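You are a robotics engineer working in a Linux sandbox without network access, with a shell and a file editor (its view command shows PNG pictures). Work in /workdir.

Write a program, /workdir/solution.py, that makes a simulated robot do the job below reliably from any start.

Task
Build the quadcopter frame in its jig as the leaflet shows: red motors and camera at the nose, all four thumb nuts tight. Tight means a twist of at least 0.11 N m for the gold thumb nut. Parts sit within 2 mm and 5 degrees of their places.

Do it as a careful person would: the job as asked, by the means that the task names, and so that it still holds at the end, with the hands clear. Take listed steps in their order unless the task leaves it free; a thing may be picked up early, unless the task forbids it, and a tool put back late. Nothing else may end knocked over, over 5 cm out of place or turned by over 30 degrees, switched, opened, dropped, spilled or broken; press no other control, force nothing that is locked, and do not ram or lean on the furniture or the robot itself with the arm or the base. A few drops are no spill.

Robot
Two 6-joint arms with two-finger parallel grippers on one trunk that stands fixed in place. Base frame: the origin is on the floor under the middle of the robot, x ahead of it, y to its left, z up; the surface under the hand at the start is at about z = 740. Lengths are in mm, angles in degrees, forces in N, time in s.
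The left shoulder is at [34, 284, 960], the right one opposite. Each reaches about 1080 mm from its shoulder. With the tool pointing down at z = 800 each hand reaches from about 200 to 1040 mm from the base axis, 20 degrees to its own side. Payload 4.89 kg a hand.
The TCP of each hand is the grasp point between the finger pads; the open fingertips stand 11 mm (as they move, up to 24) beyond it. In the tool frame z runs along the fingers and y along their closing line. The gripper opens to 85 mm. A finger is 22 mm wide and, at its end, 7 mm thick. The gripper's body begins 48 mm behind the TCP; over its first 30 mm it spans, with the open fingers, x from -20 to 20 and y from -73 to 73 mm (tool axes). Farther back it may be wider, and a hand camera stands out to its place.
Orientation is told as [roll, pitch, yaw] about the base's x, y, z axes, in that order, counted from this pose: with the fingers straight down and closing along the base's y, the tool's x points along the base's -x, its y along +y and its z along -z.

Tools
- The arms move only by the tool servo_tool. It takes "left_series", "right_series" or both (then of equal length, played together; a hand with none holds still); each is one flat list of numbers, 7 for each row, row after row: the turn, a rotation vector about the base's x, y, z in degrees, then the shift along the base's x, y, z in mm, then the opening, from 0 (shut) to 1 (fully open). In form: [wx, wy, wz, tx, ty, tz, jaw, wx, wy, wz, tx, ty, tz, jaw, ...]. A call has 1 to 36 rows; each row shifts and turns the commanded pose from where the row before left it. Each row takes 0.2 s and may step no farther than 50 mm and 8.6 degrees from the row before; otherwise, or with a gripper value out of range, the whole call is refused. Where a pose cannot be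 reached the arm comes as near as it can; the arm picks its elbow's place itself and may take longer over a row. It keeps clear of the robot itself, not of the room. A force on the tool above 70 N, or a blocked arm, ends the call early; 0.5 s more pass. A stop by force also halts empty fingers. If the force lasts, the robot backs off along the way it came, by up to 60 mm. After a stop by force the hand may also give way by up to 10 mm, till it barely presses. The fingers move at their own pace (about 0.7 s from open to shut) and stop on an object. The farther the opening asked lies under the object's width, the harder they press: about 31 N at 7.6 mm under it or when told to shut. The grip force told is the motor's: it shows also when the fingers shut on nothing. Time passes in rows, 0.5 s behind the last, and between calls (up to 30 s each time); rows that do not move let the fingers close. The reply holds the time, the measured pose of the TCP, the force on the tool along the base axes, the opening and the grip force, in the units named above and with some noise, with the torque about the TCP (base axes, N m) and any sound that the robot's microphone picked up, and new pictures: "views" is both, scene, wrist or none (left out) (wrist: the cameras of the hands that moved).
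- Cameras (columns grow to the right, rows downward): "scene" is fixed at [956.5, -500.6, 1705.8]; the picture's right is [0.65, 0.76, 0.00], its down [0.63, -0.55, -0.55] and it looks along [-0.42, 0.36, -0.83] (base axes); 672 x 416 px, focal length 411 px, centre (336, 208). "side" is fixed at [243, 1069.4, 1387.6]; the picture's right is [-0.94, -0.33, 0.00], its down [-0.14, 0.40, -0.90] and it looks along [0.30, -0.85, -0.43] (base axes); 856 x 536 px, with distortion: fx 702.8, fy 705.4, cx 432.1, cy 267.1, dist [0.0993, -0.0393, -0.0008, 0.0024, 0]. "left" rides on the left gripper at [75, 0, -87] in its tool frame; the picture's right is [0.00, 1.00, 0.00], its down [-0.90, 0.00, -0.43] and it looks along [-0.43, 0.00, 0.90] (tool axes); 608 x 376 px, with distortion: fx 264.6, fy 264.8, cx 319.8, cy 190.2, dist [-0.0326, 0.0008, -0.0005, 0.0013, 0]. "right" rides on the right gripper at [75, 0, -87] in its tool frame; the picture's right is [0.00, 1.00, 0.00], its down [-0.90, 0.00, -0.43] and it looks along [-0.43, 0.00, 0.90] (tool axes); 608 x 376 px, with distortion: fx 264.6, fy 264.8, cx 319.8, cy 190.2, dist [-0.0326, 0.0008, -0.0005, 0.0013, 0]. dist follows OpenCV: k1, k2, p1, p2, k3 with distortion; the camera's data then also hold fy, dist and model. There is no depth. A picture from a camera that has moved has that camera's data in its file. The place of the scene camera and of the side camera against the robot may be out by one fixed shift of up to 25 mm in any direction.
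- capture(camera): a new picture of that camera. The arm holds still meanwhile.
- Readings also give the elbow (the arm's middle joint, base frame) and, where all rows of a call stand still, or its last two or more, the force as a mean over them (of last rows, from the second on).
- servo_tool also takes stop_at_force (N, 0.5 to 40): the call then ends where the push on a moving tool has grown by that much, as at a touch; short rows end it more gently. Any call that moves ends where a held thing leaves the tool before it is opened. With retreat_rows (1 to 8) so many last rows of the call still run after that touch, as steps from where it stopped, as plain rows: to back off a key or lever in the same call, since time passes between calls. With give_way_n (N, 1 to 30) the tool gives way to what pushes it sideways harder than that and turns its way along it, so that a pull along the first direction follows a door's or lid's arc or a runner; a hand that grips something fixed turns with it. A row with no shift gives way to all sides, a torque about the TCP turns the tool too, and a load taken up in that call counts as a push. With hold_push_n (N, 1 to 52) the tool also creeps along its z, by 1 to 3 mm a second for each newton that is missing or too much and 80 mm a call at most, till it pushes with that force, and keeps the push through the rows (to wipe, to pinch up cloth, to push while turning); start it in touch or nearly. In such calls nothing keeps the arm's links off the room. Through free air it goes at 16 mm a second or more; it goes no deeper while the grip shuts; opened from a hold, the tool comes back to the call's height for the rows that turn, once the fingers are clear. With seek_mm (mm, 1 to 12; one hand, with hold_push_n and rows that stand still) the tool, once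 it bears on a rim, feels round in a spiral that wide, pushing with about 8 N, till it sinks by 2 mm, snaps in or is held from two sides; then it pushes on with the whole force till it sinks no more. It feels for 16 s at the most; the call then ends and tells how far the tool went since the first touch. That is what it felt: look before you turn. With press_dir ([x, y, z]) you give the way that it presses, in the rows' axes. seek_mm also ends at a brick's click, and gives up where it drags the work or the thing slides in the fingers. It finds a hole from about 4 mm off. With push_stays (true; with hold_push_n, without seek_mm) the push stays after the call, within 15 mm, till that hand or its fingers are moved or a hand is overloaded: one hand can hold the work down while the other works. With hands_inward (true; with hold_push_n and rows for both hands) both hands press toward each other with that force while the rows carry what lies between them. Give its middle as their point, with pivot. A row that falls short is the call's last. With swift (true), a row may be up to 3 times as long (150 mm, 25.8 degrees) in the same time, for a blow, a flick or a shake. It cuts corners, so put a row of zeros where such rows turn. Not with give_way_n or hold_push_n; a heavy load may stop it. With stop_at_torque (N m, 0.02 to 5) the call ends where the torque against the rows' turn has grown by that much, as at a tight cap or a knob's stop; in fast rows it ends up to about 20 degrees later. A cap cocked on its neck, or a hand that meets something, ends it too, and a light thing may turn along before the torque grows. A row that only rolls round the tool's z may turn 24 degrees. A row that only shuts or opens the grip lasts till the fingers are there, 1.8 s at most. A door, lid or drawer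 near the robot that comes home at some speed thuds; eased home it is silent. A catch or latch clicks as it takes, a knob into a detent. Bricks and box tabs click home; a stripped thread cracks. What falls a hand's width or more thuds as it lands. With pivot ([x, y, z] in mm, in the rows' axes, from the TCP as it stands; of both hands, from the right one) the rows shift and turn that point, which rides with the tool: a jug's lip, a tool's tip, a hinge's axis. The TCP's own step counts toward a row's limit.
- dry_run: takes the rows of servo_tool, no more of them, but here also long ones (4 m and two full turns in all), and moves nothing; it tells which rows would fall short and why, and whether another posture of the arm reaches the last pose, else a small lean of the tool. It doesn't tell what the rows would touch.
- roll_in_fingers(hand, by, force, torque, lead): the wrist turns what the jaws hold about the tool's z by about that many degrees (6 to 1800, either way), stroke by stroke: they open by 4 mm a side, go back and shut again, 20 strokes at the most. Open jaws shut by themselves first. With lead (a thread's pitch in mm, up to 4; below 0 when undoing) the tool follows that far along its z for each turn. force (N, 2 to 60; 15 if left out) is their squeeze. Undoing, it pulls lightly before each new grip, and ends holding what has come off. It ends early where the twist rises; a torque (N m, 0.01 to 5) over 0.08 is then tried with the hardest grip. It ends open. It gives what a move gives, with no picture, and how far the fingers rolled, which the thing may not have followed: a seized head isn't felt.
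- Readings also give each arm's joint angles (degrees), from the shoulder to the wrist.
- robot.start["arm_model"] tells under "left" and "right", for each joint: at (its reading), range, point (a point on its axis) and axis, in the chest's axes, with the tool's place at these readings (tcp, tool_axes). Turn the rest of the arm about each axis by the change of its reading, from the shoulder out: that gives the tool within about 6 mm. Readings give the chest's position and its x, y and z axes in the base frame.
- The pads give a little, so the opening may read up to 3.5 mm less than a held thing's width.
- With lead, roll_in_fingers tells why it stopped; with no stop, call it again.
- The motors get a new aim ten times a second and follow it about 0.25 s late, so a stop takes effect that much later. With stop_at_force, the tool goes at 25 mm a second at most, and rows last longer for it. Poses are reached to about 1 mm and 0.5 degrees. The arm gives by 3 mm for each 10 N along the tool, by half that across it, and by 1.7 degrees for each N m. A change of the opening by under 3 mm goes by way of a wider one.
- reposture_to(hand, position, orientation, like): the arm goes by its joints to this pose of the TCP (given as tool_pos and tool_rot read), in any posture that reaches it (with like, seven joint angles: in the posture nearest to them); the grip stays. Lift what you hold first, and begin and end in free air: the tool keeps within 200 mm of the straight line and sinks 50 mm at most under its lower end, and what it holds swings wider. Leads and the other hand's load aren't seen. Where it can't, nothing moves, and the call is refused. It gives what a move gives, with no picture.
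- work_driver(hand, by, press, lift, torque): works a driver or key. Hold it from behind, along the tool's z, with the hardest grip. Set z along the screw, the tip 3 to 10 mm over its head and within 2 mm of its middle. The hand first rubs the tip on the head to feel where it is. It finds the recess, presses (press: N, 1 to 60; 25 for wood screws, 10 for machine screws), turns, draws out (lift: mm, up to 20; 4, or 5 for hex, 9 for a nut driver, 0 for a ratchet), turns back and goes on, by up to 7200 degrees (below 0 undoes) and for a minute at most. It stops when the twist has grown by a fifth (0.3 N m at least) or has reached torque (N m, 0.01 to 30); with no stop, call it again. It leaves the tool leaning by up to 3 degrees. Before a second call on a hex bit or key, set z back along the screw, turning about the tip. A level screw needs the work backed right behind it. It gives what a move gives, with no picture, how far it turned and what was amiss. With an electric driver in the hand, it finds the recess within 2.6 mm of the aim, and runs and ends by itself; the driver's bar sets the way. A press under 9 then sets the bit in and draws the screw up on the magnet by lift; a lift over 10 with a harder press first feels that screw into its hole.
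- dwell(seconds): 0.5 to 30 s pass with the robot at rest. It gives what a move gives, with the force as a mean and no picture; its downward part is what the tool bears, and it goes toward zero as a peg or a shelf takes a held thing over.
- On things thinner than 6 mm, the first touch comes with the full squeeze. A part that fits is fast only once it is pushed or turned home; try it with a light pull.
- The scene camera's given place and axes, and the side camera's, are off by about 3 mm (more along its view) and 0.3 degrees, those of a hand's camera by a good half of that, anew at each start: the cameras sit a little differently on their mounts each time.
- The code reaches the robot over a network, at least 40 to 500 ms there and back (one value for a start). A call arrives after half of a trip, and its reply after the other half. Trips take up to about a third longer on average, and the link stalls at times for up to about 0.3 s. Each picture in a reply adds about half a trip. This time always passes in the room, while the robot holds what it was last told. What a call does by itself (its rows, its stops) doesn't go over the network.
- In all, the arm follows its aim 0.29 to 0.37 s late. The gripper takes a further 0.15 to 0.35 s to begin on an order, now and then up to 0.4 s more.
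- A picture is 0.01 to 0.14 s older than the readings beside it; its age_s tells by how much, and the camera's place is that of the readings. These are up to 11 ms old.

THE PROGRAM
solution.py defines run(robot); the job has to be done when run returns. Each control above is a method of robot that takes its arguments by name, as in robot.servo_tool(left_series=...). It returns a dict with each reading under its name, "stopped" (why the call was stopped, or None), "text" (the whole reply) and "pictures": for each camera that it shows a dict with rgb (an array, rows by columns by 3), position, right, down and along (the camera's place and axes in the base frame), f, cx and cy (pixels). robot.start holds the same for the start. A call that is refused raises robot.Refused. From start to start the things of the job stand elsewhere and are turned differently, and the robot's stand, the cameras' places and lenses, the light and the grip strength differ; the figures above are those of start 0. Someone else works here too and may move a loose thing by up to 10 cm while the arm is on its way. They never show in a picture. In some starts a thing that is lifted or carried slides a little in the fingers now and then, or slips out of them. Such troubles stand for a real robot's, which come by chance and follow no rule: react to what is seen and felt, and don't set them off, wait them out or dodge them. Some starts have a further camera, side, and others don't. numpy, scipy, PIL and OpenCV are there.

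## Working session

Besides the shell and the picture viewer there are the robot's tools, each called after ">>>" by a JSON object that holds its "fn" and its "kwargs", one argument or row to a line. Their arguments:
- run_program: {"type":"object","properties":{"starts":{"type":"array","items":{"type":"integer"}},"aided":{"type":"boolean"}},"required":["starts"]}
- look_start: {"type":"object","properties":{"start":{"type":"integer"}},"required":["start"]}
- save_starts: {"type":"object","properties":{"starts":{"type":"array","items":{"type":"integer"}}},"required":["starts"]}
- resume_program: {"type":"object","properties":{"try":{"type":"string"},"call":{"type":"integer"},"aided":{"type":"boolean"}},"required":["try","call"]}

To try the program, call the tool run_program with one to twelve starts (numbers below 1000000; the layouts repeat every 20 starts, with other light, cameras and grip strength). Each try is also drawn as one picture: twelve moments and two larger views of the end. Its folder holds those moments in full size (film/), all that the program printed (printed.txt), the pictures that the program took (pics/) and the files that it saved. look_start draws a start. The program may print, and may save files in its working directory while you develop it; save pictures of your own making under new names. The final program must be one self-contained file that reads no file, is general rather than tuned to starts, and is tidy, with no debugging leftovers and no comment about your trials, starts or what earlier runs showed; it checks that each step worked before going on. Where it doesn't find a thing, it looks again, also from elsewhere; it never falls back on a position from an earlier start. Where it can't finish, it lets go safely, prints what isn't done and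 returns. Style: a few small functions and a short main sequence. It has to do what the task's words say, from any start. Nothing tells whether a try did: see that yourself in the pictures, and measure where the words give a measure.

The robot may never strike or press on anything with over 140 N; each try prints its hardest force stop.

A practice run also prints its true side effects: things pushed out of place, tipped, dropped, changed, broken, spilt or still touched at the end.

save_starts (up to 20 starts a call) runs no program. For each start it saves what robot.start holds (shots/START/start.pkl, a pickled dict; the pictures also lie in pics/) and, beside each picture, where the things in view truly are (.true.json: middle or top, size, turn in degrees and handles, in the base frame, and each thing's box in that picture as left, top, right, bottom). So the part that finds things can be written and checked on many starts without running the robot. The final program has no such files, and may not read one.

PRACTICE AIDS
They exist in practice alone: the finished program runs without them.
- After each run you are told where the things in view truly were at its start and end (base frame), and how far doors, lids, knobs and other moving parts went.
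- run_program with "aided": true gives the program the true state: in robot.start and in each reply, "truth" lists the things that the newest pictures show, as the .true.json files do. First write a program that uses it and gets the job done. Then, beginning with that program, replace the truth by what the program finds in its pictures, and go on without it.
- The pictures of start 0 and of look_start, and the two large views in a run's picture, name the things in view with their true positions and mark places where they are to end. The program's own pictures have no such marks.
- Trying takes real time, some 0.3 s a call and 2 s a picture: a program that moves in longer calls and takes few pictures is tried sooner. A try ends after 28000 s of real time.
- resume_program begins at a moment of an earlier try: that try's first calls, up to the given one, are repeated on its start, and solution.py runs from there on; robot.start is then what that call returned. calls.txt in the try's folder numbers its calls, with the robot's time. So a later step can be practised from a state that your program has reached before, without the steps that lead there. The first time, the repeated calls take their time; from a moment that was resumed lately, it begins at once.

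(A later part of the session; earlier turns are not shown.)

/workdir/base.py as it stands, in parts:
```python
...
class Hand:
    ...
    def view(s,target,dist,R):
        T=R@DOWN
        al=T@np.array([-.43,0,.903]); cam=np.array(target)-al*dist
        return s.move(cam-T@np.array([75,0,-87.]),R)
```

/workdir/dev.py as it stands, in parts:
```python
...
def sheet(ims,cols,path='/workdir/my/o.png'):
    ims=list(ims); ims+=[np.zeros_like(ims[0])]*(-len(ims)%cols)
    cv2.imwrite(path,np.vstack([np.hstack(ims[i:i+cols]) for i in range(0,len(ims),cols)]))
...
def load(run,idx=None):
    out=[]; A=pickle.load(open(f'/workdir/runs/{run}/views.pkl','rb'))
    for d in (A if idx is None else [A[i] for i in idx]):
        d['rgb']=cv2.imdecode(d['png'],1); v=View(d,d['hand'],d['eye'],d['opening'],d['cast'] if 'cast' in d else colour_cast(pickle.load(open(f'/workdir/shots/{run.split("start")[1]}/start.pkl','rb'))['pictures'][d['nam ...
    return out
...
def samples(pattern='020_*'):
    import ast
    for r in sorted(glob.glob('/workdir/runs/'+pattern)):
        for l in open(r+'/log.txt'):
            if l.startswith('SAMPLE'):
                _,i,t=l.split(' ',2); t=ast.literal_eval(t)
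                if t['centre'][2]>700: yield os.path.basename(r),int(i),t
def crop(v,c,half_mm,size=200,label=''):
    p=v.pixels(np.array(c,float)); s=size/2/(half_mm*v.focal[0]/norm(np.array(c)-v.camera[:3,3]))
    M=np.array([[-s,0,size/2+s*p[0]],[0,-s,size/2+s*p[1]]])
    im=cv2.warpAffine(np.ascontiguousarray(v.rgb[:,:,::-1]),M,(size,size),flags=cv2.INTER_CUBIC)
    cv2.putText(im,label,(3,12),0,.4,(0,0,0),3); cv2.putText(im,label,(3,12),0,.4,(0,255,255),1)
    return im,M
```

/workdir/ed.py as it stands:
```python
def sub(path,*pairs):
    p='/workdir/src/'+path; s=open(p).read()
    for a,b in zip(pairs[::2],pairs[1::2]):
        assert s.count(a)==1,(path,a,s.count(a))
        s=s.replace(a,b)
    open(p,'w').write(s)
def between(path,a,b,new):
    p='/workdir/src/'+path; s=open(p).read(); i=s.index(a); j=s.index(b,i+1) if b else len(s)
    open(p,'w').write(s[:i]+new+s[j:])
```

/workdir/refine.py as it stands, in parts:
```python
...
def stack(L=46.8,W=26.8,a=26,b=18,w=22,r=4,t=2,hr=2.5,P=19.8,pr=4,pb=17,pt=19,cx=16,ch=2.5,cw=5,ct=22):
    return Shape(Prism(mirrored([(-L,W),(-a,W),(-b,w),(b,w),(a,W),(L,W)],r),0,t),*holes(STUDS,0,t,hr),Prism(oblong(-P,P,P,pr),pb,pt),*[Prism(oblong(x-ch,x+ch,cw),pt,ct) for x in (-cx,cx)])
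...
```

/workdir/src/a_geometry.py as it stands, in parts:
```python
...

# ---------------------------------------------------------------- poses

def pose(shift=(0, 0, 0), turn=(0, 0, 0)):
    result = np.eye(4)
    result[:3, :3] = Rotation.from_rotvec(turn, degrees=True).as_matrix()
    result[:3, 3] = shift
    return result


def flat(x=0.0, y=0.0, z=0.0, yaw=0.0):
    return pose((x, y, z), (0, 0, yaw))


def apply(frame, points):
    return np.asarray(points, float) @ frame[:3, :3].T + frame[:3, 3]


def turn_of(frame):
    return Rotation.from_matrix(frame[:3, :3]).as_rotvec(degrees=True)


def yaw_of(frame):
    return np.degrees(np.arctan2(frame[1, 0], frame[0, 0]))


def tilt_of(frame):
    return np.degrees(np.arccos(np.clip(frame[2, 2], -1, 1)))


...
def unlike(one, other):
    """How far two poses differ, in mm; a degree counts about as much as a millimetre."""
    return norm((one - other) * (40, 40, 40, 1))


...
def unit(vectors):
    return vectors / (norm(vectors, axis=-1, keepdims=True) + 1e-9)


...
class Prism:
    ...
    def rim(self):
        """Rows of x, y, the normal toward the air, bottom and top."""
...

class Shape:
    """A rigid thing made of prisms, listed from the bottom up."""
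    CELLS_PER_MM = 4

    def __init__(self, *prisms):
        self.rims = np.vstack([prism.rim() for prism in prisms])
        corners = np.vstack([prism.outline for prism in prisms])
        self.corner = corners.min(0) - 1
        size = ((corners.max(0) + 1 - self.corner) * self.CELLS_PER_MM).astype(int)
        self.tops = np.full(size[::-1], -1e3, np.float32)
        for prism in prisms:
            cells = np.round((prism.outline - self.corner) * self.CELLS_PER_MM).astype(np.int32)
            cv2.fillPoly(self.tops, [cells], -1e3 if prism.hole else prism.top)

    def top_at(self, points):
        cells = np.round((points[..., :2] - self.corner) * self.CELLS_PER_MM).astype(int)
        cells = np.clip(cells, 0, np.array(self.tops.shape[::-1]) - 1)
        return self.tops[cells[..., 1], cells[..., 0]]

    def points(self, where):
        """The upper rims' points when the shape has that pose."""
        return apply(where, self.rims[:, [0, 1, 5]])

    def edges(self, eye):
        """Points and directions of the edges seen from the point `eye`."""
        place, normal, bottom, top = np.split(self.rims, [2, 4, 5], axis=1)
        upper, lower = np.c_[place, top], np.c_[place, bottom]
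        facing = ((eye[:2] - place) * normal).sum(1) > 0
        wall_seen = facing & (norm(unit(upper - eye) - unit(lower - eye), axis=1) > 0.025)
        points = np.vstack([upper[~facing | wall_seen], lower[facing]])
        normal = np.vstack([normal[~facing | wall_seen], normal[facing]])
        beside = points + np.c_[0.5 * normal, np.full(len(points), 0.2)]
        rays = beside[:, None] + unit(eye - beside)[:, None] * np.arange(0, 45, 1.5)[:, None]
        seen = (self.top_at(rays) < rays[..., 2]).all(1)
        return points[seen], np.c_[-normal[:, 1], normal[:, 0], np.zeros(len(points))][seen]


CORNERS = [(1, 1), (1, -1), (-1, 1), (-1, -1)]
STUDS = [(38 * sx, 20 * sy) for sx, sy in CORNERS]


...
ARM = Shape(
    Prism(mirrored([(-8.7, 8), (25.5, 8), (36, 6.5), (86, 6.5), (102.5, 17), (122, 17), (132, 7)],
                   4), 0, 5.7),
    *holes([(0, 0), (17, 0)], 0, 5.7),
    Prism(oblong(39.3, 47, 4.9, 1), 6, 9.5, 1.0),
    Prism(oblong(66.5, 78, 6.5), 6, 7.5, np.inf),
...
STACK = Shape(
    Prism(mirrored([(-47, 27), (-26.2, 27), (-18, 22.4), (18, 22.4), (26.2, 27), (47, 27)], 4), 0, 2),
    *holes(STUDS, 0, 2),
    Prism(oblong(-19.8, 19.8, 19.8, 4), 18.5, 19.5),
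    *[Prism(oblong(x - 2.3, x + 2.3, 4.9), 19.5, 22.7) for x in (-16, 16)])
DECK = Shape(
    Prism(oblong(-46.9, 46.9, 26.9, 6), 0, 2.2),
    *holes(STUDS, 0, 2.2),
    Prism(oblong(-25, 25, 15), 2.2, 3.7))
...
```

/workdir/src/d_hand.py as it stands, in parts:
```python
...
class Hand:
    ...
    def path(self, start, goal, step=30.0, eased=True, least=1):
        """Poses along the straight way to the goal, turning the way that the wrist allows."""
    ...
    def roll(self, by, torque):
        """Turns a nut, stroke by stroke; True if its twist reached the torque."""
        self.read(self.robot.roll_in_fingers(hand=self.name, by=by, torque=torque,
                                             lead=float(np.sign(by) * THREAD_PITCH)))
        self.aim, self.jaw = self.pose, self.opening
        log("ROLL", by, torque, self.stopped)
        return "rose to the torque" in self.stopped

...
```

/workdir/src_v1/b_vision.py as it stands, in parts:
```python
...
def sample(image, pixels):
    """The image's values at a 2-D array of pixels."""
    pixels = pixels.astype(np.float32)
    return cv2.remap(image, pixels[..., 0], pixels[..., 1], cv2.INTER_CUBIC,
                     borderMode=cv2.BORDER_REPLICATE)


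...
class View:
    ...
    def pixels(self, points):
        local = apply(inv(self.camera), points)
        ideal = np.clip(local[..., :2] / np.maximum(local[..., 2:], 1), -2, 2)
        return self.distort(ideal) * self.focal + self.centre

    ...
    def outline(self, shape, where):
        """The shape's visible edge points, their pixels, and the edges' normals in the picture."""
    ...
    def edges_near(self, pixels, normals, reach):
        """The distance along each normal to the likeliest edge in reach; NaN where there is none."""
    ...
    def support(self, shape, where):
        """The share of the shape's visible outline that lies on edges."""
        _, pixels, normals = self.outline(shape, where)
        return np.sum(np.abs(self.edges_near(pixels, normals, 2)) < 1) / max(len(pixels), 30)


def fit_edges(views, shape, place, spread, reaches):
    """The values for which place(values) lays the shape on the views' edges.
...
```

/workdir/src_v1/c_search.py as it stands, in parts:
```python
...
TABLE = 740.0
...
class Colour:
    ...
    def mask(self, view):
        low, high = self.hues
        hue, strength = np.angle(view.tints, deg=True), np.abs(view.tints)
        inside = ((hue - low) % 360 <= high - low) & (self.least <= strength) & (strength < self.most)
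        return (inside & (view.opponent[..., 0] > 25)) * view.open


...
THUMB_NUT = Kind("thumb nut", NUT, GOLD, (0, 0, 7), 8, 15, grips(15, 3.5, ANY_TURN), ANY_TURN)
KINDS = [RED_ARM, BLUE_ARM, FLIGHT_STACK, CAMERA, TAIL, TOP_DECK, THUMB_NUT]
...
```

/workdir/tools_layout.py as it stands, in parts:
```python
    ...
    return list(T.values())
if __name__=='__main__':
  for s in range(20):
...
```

View /workdir/my/o.png

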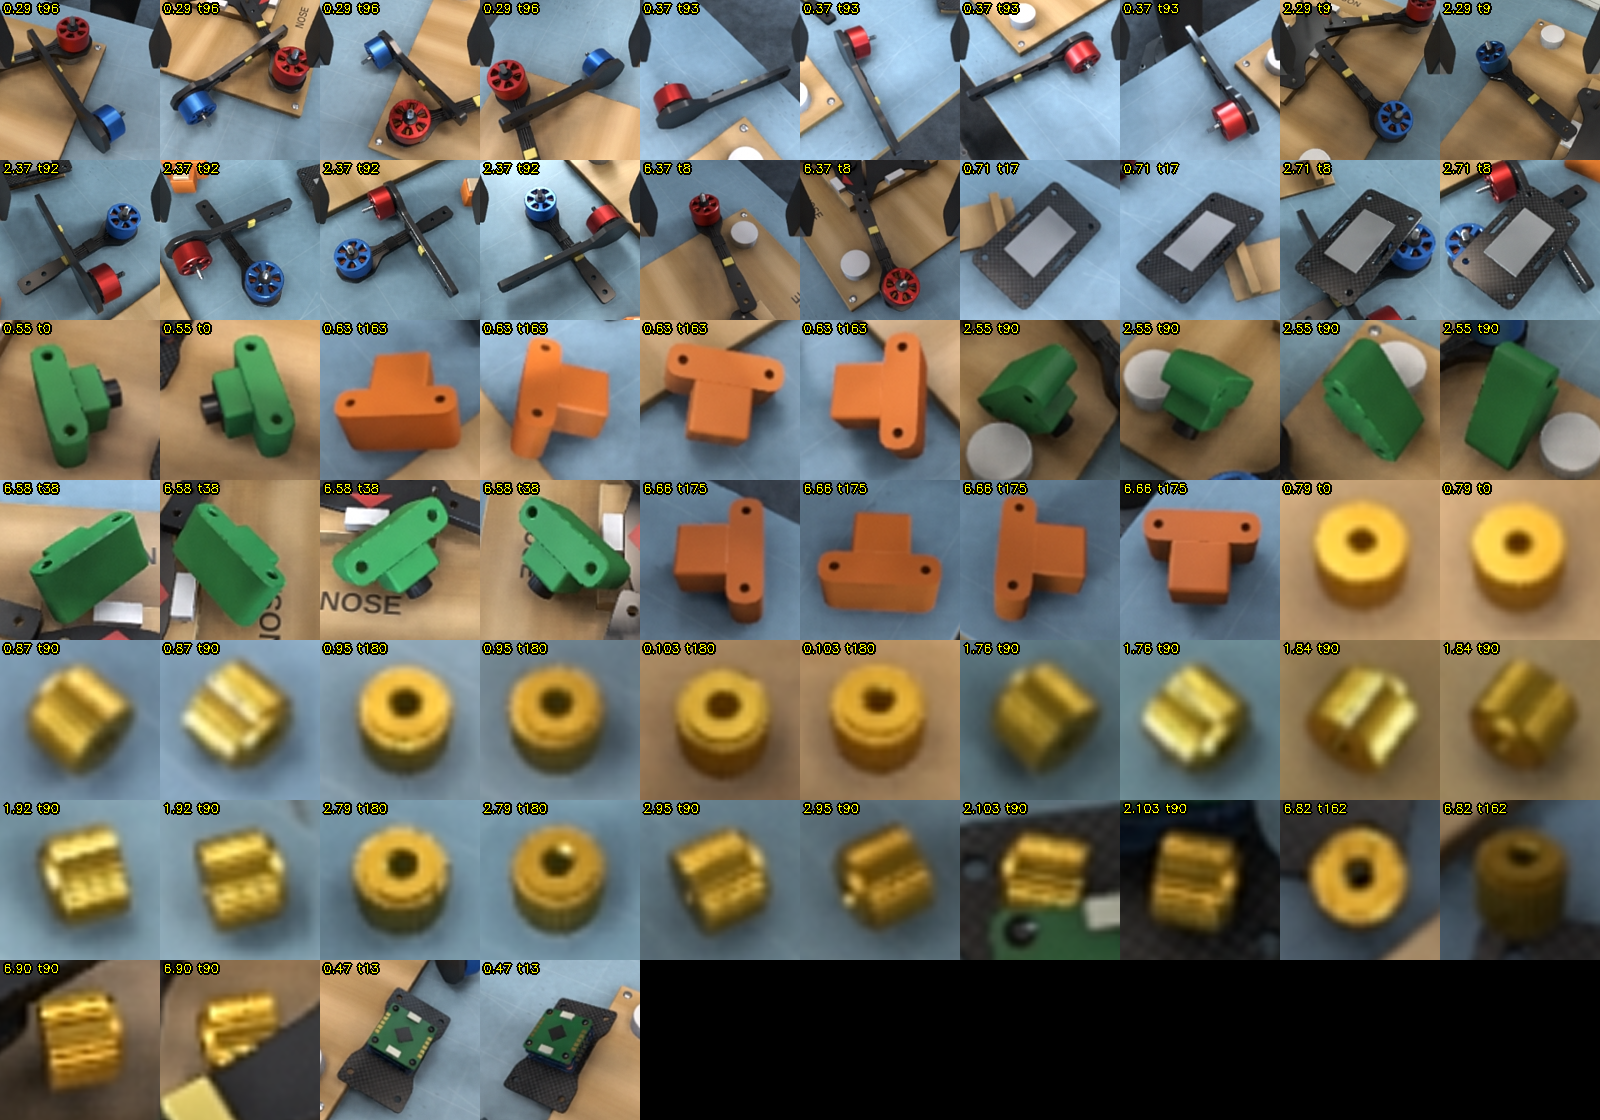

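```bash
cd /workdir && cat > /tmp/e.py <<'E'
import sys; sys.path.insert(0,'/workdir')
from ed import *
between('a_geometry.py','class Shape:','CORNERS =','''class Shape:
    """A rigid thing made of prisms, listed from the bottom up."""
    CELLS_PER_MM = 4

    def __init__(self, *prisms):
        rims = [prism.rim() for prism in prisms]
        self.rims = np.vstack(rims)
        self.next_rims = np.vstack([np.roll(rim, -1, 0) for rim in rims])
        self.corners = np.vstack([self.rims[:, [0, 1, 4]], self.rims[:, [0, 1, 5]]])
        outlines = np.vstack([prism.outline for prism in prisms])
        self.origin = outlines.min(0) - 1
        self.tops = np.full(self.cells(outlines.max(0) + 1)[::-1], -1e3, np.float32)
        self.bottoms = np.zeros_like(self.tops)
        for upper, lower in zip(prisms, prisms[::-1]):
            cv2.fillPoly(self.tops, [self.cells(upper.outline)], -1e3 if upper.hole else upper.top)
            cv2.fillPoly(self.bottoms, [self.cells(lower.outline)], lower.bottom)

    def cells(self, points):
        return np.round((points[..., :2] - self.origin) * self.CELLS_PER_MM).astype(np.int32)

    def holds(self, points):
        """Which points lie inside the shape."""
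        cells = np.clip(self.cells(points), 0, np.array(self.tops.shape[::-1]) - 1)
        index, z = (cells[..., 1], cells[..., 0]), points[..., 2]
        return (self.bottoms[index] <= z) & (z <= self.tops[index])

    def points(self, where):
        """The rims' points when the shape has that pose."""
        return apply(where, self.corners)

    def edges(self, eye):
        """Points and directions of the edges seen from the point `eye`."""
        facing, next_facing = (((eye[:2] - rims[:, :2]) * rims[:, 2:4]).sum(1) > 0
                               for rims in (self.rims, self.next_rims))
        lower, upper = np.split(self.corners, 2)
        middle, half = (upper + lower) / 2, (upper - lower) / 2
        toward = np.sign(eye - middle) * UP
        near, far = middle + toward * half, middle - toward * half
        outward = np.c_[self.rims[:, 2:4], np.zeros(len(near))]
        level = np.cross(UP, outward)
        tall = norm(unit(near - eye) - unit(far - eye), axis=1) > 0.025
        groups = [(near, level, ~facing | tall), (far, level, facing)]
        groups += [(middle + share * half, toward, tall & (facing != next_facing))
                   for share in (-0.6, -0.2, 0.2, 0.6)]
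        points, along, beside = np.split(np.vstack(
            [np.c_[points, along, points + 0.5 * outward + 0.2 * toward][chosen]
             for points, along, chosen in groups]), 3, axis=1)
        rays = beside[:, None] + unit(eye - beside)[:, None] * np.arange(0, 45, 1.5)[:, None]
        seen = ~self.holds(rays).any(1)
        return points[seen], along[seen]


''')
sub('a_geometry.py','''# ---------------------------------------------------------------- poses

''','''# ---------------------------------------------------------------- poses

UP = np.array([0.0, 0.0, 1.0])


''')
E
python3 /tmp/e.py
cat > t7.py <<'E'
from dev import *
import time,sys
CARBON={ARM:9.6,STACK:2.1,DECK:2.3}
def kind_of(n): return [k for k in KINDS if k.name.split()[-2] in n and k.name.split()[0] in n][0]
def likeness_maps(view,kind):
    brightness=view.opponent[...,0]
    dark=np.clip(2.4-3*brightness/np.median(brightness[view.open>0]),0,1)*(kind.shape in CARBON)
    col=kind.colour.mask(view)
    m=np.dstack([np.maximum(dark,0.8*col),np.maximum(col,0.4*dark)])
    m[view.open==0]=0.5
    return cv2.GaussianBlur(m,(0,0),1)+cv2.GaussianBlur(m,(0,0),4)*0.3
def tumbled_poses(views,kind,spot,N=500,rounds=70):
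    rng=np.random.default_rng(0)
    pts=kind.shape.corners[::len(kind.shape.corners)//70+1]
    cls=(pts[:,2]>CARBON.get(kind.shape,-1)).astype(int)
    w=np.eye(2)[cls]; w/=np.maximum(w.sum(0),1)
    pts=pts-kind.mark; size=norm(pts,axis=1).max()
    maps=[likeness_maps(v,kind) for v in views]
    def score(R,p):
        P=np.einsum('nij,mj->nmi',R.as_matrix(),pts)+p[:,None]
        s=sum((sample(m,v.pixels(P))*w).sum((1,2)) for m,v in zip(maps,views))
        return s/len(views)-0.05*np.maximum(TABLE-1-P[...,2].min(1),0)
    R=Rotation.random(12*N,rng); p=spot+rng.normal(0,4,(12*N,3)); s=score(R,p)
    o=np.argsort(-s)[:N]; R,p,s=R[o],p[o],s[o]
    lever=np.array([norm(np.delete(pts,i,1),axis=1).max() for i in range(3)])
    for sig in np.geomspace(0.3,0.03,rounds)*kind.mark_radius:
        R2=R*Rotation.from_rotvec(rng.normal(0,sig,(N,3))/lever); p2=p+rng.normal(0,sig/2,(N,3))*(1,1,2)
        s2=score(R2,p2); b=s2>s
        if b.any(): R[b],p[b],s[b]=R2[b],p2[b],s2[b]
    out=[]
    for i in np.argsort(-s):
        T=pose(p[i],R[i].as_rotvec(degrees=True))@pose(np.negative(kind.mark))
        if all(norm(turn_of(inv(U@flat(yaw=t))@T))>25 for U,_ in out for t in kind.turns): out.append((T,s[i]))
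        if len(out)==8: break
    return out
def refine(views,kind,T):
    M=pose(kind.mark)
    def place(v): return T@M@pose(v[:3],v[3:])@inv(M)
    W=place(fit_edges(views,kind.shape,place,(5,5,5,10,10,10),(5,4,3,2,2)))
    return W,np.mean([v.support(kind.shape,W) for v in views])
def dots(v,kind,T,c,h,size,label):
    im,M=crop(v,c,h,size,label); pts,px,n=v.outline(kind.shape,T); off=v.edges_near(px,n,2)
    for p,o in zip(px@M[:,:2].T+M[:,2],off): cv2.circle(im,(int(p[0]*16),int(p[1]*16)),10,(255,255,0) if abs(o)<1 else (255,0,255),-1,cv2.LINE_AA,4)
    return im
def locate(views,kind,near):
    x,y,z=np.mgrid[-70:71:3,-70:71:3,0:80:3]; G=np.stack([x+near[0],y+near[1],z+TABLE],-1).astype(float)
    V=sum(sample(kind.colour.mask(v),v.pixels(G.reshape(len(G),-1,3))) for v in views).reshape(x.shape)
    from scipy.ndimage import gaussian_filter as gf
    V=gf(V**2,kind.mark_radius/6)*np.exp(-(x*x+y*y)/2/120**2)
    return G[np.unravel_index(V.argmax(),V.shape)]
if __name__=='__main__':
  ims=[]
  for r,i,t in sorted(samples(),key=lambda s:s[2]['name'].split()[-1]):
    if len(sys.argv)>1 and not any(a in t['name'] for a in sys.argv[1:]): continue
    V=load(r,range(i+1,i+5)); k=kind_of(t['name']); h={'arm':80,'plate':60,'mount':38,'deck':60,'nut':13}[t['name'].split()[-1]]
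    t0=time.time(); C=tumbled_poses(V,k,locate(V,k,t['centre'])); t1=time.time()
    F=sorted([(*refine(V,k,T),s,j) for j,(T,s) in enumerate(C)],key=lambda f:-f[1])
    mid=(k.shape.corners.min(0)+k.shape.corners.max(0))/2
    print(r[9:],i,k.name[:6],t['tilt'],t['yaw'],'|',' '.join(f"[{j}] {s:.2f} {su:.2f} t{tilt_of(T):.0f} y{yaw_of(T):.0f};" for T,su,s,j in F[:3]),np.round(apply(F[0][0],mid)-t['centre']),f"{t1-t0:.0f}+{time.time()-t1:.0f}s")
    ims.append(dots(V[1],k,F[0][0],t['centre'],h,200,f"{r[9:]}.{i} t{t['tilt']} {tilt_of(F[0][0]):.0f}"))
  sheet(ims,8)
E
python3 t7.py
```

```text
0 29 blue m 96 54.0 | [0] 2.31 0.44 t97 y52; [5] 1.92 0.34 t107 y28; [2] 2.11 0.33 t103 y42; [  3.  -4. -13.] 1+1s
0 37 red mo 93 -11.0 | [1] 1.81 0.83 t93 y-11; [7] 1.71 0.31 t70 y-103; [3] 1.78 0.26 t99 y-176; [ 1.  8. -0.] 1+1s
2 29 blue m 9 71.0 | [0] 2.24 0.87 t9 y71; [4] 2.02 0.67 t15 y71; [7] 1.96 0.40 t147 y80; [-0. -2. -7.] 1+1s
2 37 red mo 92 84.0 | [0] 2.27 0.81 t92 y84; [3] 2.01 0.31 t114 y10; [4] 1.99 0.28 t91 y89; [ 7. -2. -0.] 1+1s
6 29 blue m 0 -63.0 | [0] 1.77 0.40 t99 y-55; [7] 1.68 0.33 t105 y135; [2] 1.71 0.29 t105 y94; [ -5.  -2. -13.] 1+1s
6 37 red mo 8 -105.0 | [0] 2.20 0.90 t7 y-105; [4] 2.06 0.39 t123 y-97; [5] 2.02 0.37 t136 y-110; [ 0.  2. -7.] 1+1s
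0 71 top de 17 -95.0 | [0] 2.30 0.92 t17 y175; [2] 2.25 0.92 t163 y-5; [1] 2.29 0.92 t163 y-5; [ 0.  0. -0.] 1+1s
1 68 top de 0 -90.0 | [1] 2.17 0.94 t180 y-0; [0] 2.18 0.94 t0 y180; [6] 2.05 0.46 t161 y0; [-0. -0. -2.] 1+1s
2 71 top de 8 -72.0 | [2] 2.46 0.57 t167 y-166; [1] 2.46 0.43 t158 y14; [0] 2.46 0.43 t21 y20; [ 0.  3. -8.] 1+1s
6 74 top de 0 -52.0 | [1] 2.12 0.97 t180 y-142; [0] 2.16 0.95 t0 y-142; [3] 2.07 0.95 t0 y38; [ 0. -0. -2.] 1+1s
0 55 camera 0 -144.0 | [3] 1.04 0.91 t0 y126; [1] 1.06 0.91 t0 y126; [2] 1.04 0.78 t180 y126; [ 2. -3. -1.] 1+1s
0 63 tail m 163 -41.0 | [3] 1.07 0.89 t163 y-134; [0] 1.11 0.59 t17 y-134; [7] 1.06 0.32 t142 y-134; [-1.  0.  1.] 1+1s
1 52 camera 0 167.0 | [4] 1.01 0.95 t0 y77; [1] 1.04 0.95 t0 y77; [2] 1.02 0.81 t179 y77; [-1. -4. -0.] 1+1s
1 60 tail m 0 112.0 | [0] 0.84 0.78 t180 y-158; [2] 0.81 0.26 t101 y64; [6] 0.80 0.25 t104 y-103; [-0.  0. -0.] 1+1s
2 55 camera 90 -92.0 | [7] 1.06 0.72 t90 y89; [6] 1.07 0.36 t124 y-177; [1] 1.08 0.30 t105 y-69; [ 0. -4.  2.] 1+1s
2 63 tail m 0 -66.0 | [0] 0.88 0.75 t179 y24; [6] 0.85 0.36 t176 y154; [5] 0.85 0.34 t1 y159; [-0.  0. -0.] 1+1s
6 58 camera 38 -46.0 | [0] 1.16 0.90 t38 y-134; [1] 1.14 0.73 t142 y-134; [6] 1.13 0.73 t142 y-134; [3. 2. 2.] 1+1s
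6 66 tail m 175 29.0 | [2] 1.05 0.89 t175 y-61; [1] 1.05 0.61 t5 y-61; [7] 1.02 0.41 t15 y-61; [0. 0. 0.] 1+1s
0 79 thumb  0 157.0 | [1] 1.00 0.99 t179 y133; [4] 0.99 0.99 t1 y106; [6] 0.99 0.99 t1 y-44; [-0. -0.  1.] 1+0s
0 87 thumb  90 177.0 | [4] 0.89 0.87 t88 y159; [7] 0.88 0.86 t93 y172; [6] 0.88 0.64 t117 y-33; [0. 1. 0.] 1+1s
0 95 thumb  180 87.0 | [0] 0.95 1.00 t179 y-144; [1] 0.95 1.00 t1 y-160; [3] 0.94 1.00 t0 y107; [-0.  1. -0.] 1+0s
0 103 thumb  180 92.0 | [1] 1.06 0.99 t179 y11; [6] 1.04 0.98 t178 y-156; [4] 1.05 0.98 t179 y17; [ 0.  0. -0.] 1+0s
1 76 thumb  90 1.0 | [5] 0.95 0.78 t90 y-178; [1] 0.96 0.61 t177 y78; [0] 0.96 0.58 t177 y-85; [-1.  0.  1.] 1+1s
1 84 thumb  90 -68.0 | [6] 0.89 0.82 t88 y-58; [3] 0.89 0.64 t13 y148; [5] 0.89 0.60 t165 y-24; [1. 0. 0.] 1+1s
1 92 thumb  90 55.0 | [6] 0.88 0.68 t173 y-48; [3] 0.89 0.66 t6 y1; [4] 0.89 0.66 t98 y-170; [-1. -0.  0.] 1+1s
1 100 thumb  0 117.0 | [2] 0.95 1.00 t0 y137; [7] 0.93 1.00 t1 y25; [6] 0.93 1.00 t180 y-93; [-0.  0.  0.] 1+0s
2 79 thumb  180 -90.0 | [1] 0.94 1.00 t179 y125; [3] 0.93 1.00 t179 y-79; [5] 0.93 1.00 t179 y-0; [-0.  0. -0.] 1+0s
2 87 thumb  0 -161.0 | [2] 0.99 0.98 t1 y-87; [7] 0.98 0.97 t1 y66; [5] 0.98 0.97 t0 y-14; [ 0. -0. -0.] 1+0s
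2 95 thumb  90 77.0 | [6] 0.89 0.82 t91 y72; [7] 0.89 0.63 t162 y-18; [2] 0.90 0.62 t12 y-169; [ 0.  0. -0.] 1+1s
2 103 thumb  90 32.0 | [2] 0.96 0.77 t93 y36; [0] 0.97 0.70 t87 y41; [1] 0.96 0.64 t74 y-98; [-0.  0. -1.] 2+0s
6 82 thumb  162 169.0 | [1] 1.00 0.94 t18 y64; [6] 0.97 0.92 t164 y-43; [0] 1.00 0.91 t163 y66; [-0. -0. -1.] 6+1s
6 90 thumb  90 22.0 | [0] 0.92 0.75 t92 y13; [1] 0.90 0.71 t88 y-20; [6] 0.88 0.56 t23 y18; [-0.  0. -0.] 2+1s
6 98 thumb  0 56.0 | [0] 0.90 1.00 t1 y87; [3] 0.89 1.00 t180 y-104; [7] 0.88 1.00 t1 y126; [-0.  0. -0.] 1+0s
6 106 thumb  0 148.0 | [3] 0.96 1.00 t0 y28; [6] 0.96 1.00 t1 y-180; [7] 0.96 1.00 t1 y148; [ 0. -0.  0.] 1+0s
0 47 flight 13 89.0 | [1] 1.82 0.86 t13 y179; [2] 1.81 0.37 t115 y-3; [0] 1.84 0.35 t109 y2; [-0.  0.  0.] 1+1s
1 44 flight 0 -97.0 | [5] 1.46 0.83 t0 y-7; [1] 1.57 0.28 t114 y-6; [2] 1.55 0.27 t127 y-172; [-0.  0.  1.] 1+1s
2 47 flight 0 142.0 | [3] 1.56 0.41 t2 y-128; [7] 1.50 0.29 t140 y-119; [1] 1.67 0.28 t114 y45; [3. 4. 1.] 1+1s
6 50 flight 0 -110.0 | [6] 1.89 0.85 t0 y-20; [1] 1.95 0.35 t110 y157; [5] 1.90 0.31 t44 y-34; [ 0. -0.  0.] 1+1s
```

```bash
cd /workdir && cat > t8.py <<'E'
from dev import *
from t7 import kind_of,refine,dots,locate,CARBON
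import time,sys
EW=float(os.environ.get('EW',2))
def likeness_maps(view,kind):
    brightness=view.opponent[...,0]
    dark=np.clip(2.4-3*brightness/np.median(brightness[view.open>0]),0,1)*(kind.shape in CARBON)
    col=kind.colour.mask(view)
    m=np.dstack([np.maximum(dark,col)*view.open,view.edge_field])
    return cv2.GaussianBlur(m,(0,0),0.7)+cv2.GaussianBlur(m,(0,0),3)
def tumbled_poses(views,kind,spot,N=300,rounds=80):
    rng=np.random.default_rng(0)
    pick=rng.choice(len(kind.shape.corners),80,replace=False)
    pts=kind.shape.corners[pick]-kind.mark; along=np.tile(kind.shape.rims[:,[3,2,4]]*(-1,1,0),(2,1))[pick]
    both=np.vstack([pts,pts+along])
    maps=[likeness_maps(v,kind) for v in views]
    def score(R,p):
        P=(both@R.as_matrix().transpose(0,2,1)+p[:,None]); s=0
        for m,v in zip(maps,views):
            a,b=np.split(v.pixels(P),2,axis=1); q=sample(m,a); d=unit(b-a)@(1,-1j)
            s=s+(q[...,0]-EW*(q[...,1:]@(1,1j)*d*d).real).mean(1)
        return s/len(views)-0.05*np.maximum(TABLE-1-P[...,2].min(1),0)
    R=Rotation.random(20*N,rng); p=spot+rng.normal(0,kind.mark_radius/6,(20*N,3)); s=score(R,p)
    o=np.argsort(-s)[:N]; R,p,s=R[o],p[o],s[o]
    lever=np.array([norm(np.delete(pts,i,1),axis=1).max() for i in range(3)])
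    for sig in np.geomspace(0.3,0.04,rounds)*kind.mark_radius:
        R2=R*Rotation.from_rotvec(rng.normal(0,sig,(N,3))/lever); p2=p+rng.normal(0,sig/2,(N,3))*(1,1,2)
        s2=score(R2,p2); b=s2>s
        if b.any(): R[b],p[b],s[b]=R2[b],p2[b],s2[b]
    out=[]; RV=R.as_rotvec(degrees=True)
    for i in np.argsort(-s):
        T=pose(p[i],RV[i])@pose(np.negative(kind.mark))
        if all(unlike(U@flat(yaw=t),T)>20 for U,_ in out for t in kind.turns): out.append((T,s[i]))
        if len(out)==6: break
    return out
if __name__=='__main__':
  ims=[]
  for r,i,t in sorted(samples(),key=lambda s:s[2]['name'].split()[-1]):
    if len(sys.argv)>1 and not any(a in t['name'] for a in sys.argv[1:]): continue
    V=load(r,range(i+1,i+5)); k=kind_of(t['name']); h={'arm':80,'plate':60,'mount':38,'deck':60,'nut':13}[t['name'].split()[-1]]
    t0=time.time(); C=tumbled_poses(V,k,locate(V,k,t['centre'])); t1=time.time()
    F=sorted([(*refine(V,k,T),s,j) for j,(T,s) in enumerate(C)],key=lambda f:-f[1]-0.05*(tilt_of(f[0])<60))
    e=abs(tilt_of(F[0][0])-t['tilt']); e=min(e,abs(180-tilt_of(F[0][0])-t['tilt'])) if k is THUMB_NUT else e
    print('BAD' if e>6 else '   ',r[9:],i,k.name[:6],t['tilt'],'|',' '.join(f"[{j}] {s:.2f} {su:.2f} t{tilt_of(T):.0f};" for T,su,s,j in F[:2]),f"{t1-t0:.0f}+{time.time()-t1:.0f}s")
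    ims.append(dots(V[1],k,F[0][0],t['centre'],h,200,f"{r[9:]}.{i} t{t['tilt']} {tilt_of(F[0][0]):.0f}"))
  sheet(ims,8)
E
python3 t8.py
```

```text
    0 29 blue m 96 | [1] 2.51 0.82 t96; [0] 2.70 0.52 t116; 2+1s
    0 37 red mo 93 | [1] 2.27 0.83 t93; [0] 2.31 0.83 t93; 2+1s
    2 29 blue m 9 | [0] 2.89 0.87 t9; [1] 2.86 0.87 t9; 1+1s
    2 37 red mo 92 | [1] 2.56 0.81 t92; [0] 2.94 0.81 t92; 1+1s
    6 29 blue m 0 | [0] 3.24 0.92 t1; [1] 2.77 0.60 t174; 1+1s
    6 37 red mo 8 | [0] 2.89 0.90 t7; [1] 2.79 0.89 t7; 2+1s
    0 71 top de 17 | [4] 2.54 0.92 t17; [0] 4.02 0.92 t17; 2+1s
    1 68 top de 0 | [3] 2.65 0.94 t0; [0] 3.90 0.93 t0; 2+1s
    2 71 top de 8 | [0] 3.61 0.92 t8; [1] 3.45 0.92 t172; 1+1s
    6 74 top de 0 | [3] 2.77 0.96 t0; [0] 3.84 0.96 t0; 1+1s
    0 55 camera 0 | [4] 2.38 0.91 t0; [0] 2.98 0.91 t0; 1+0s
    0 63 tail m 163 | [0] 2.82 0.89 t163; [2] 2.30 0.89 t164; 1+1s
    1 52 camera 0 | [2] 2.54 0.95 t0; [0] 2.66 0.95 t0; 1+0s
    1 60 tail m 0 | [0] 2.94 0.94 t0; [2] 2.30 0.94 t0; 1+1s
    2 55 camera 90 | [0] 2.47 0.73 t90; [1] 2.43 0.63 t90; 1+1s
    2 63 tail m 0 | [0] 2.82 0.90 t1; [1] 2.41 0.90 t1; 1+1s
    6 58 camera 38 | [0] 2.91 0.90 t38; [2] 2.63 0.73 t142; 1+0s
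    6 66 tail m 175 | [1] 2.77 0.89 t175; [3] 2.21 0.88 t175; 1+1s
    0 79 thumb  0 | [1] 3.32 0.97 t0; [0] 3.41 0.98 t180; 1+0s
BAD 0 87 thumb  90 | [4] 2.88 0.58 t21; [3] 2.91 0.60 t170; 1+1s
    0 95 thumb  180 | [1] 3.45 1.00 t1; [0] 3.51 1.00 t179; 1+0s
    0 103 thumb  180 | [4] 3.23 0.96 t1; [1] 3.31 0.95 t1; 1+0s
BAD 1 76 thumb  90 | [5] 2.85 0.58 t18; [3] 2.93 0.58 t8; 1+1s
    1 84 thumb  90 | [3] 2.58 0.64 t94; [1] 2.60 0.63 t82; 1+0s
BAD 1 92 thumb  90 | [1] 2.99 0.65 t4; [0] 3.04 0.63 t175; 1+0s
    1 100 thumb  0 | [1] 3.47 1.00 t0; [0] 3.55 0.98 t180; 1+0s
    2 79 thumb  180 | [1] 3.42 0.96 t0; [0] 3.48 1.00 t179; 1+0s
    2 87 thumb  0 | [1] 3.23 0.98 t0; [0] 3.31 0.95 t179; 2+0s
BAD 2 95 thumb  90 | [4] 2.66 0.63 t47; [0] 2.88 0.63 t19; 2+1s
BAD 2 103 thumb  90 | [0] 2.78 0.63 t176; [2] 2.74 0.57 t6; 2+1s
    6 82 thumb  162 | [1] 3.20 0.92 t17; [0] 3.28 0.91 t164; 2+0s
BAD 6 90 thumb  90 | [3] 2.47 0.55 t20; [5] 2.38 0.50 t27; 2+1s
    6 98 thumb  0 | [1] 3.40 1.00 t0; [0] 3.48 1.00 t180; 2+0s
    6 106 thumb  0 | [1] 3.45 1.00 t1; [0] 3.52 0.98 t180; 2+0s
    0 47 flight 13 | [2] 2.34 0.86 t13; [0] 3.37 0.85 t13; 2+1s
    1 44 flight 0 | [0] 3.29 0.83 t0; [3] 1.87 0.43 t23; 2+1s
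    2 47 flight 0 | [0] 3.42 0.90 t0; [3] 2.08 0.41 t18; 2+1s
    6 50 flight 0 | [0] 3.49 0.85 t0; [3] 2.28 0.81 t180; 2+1s
```

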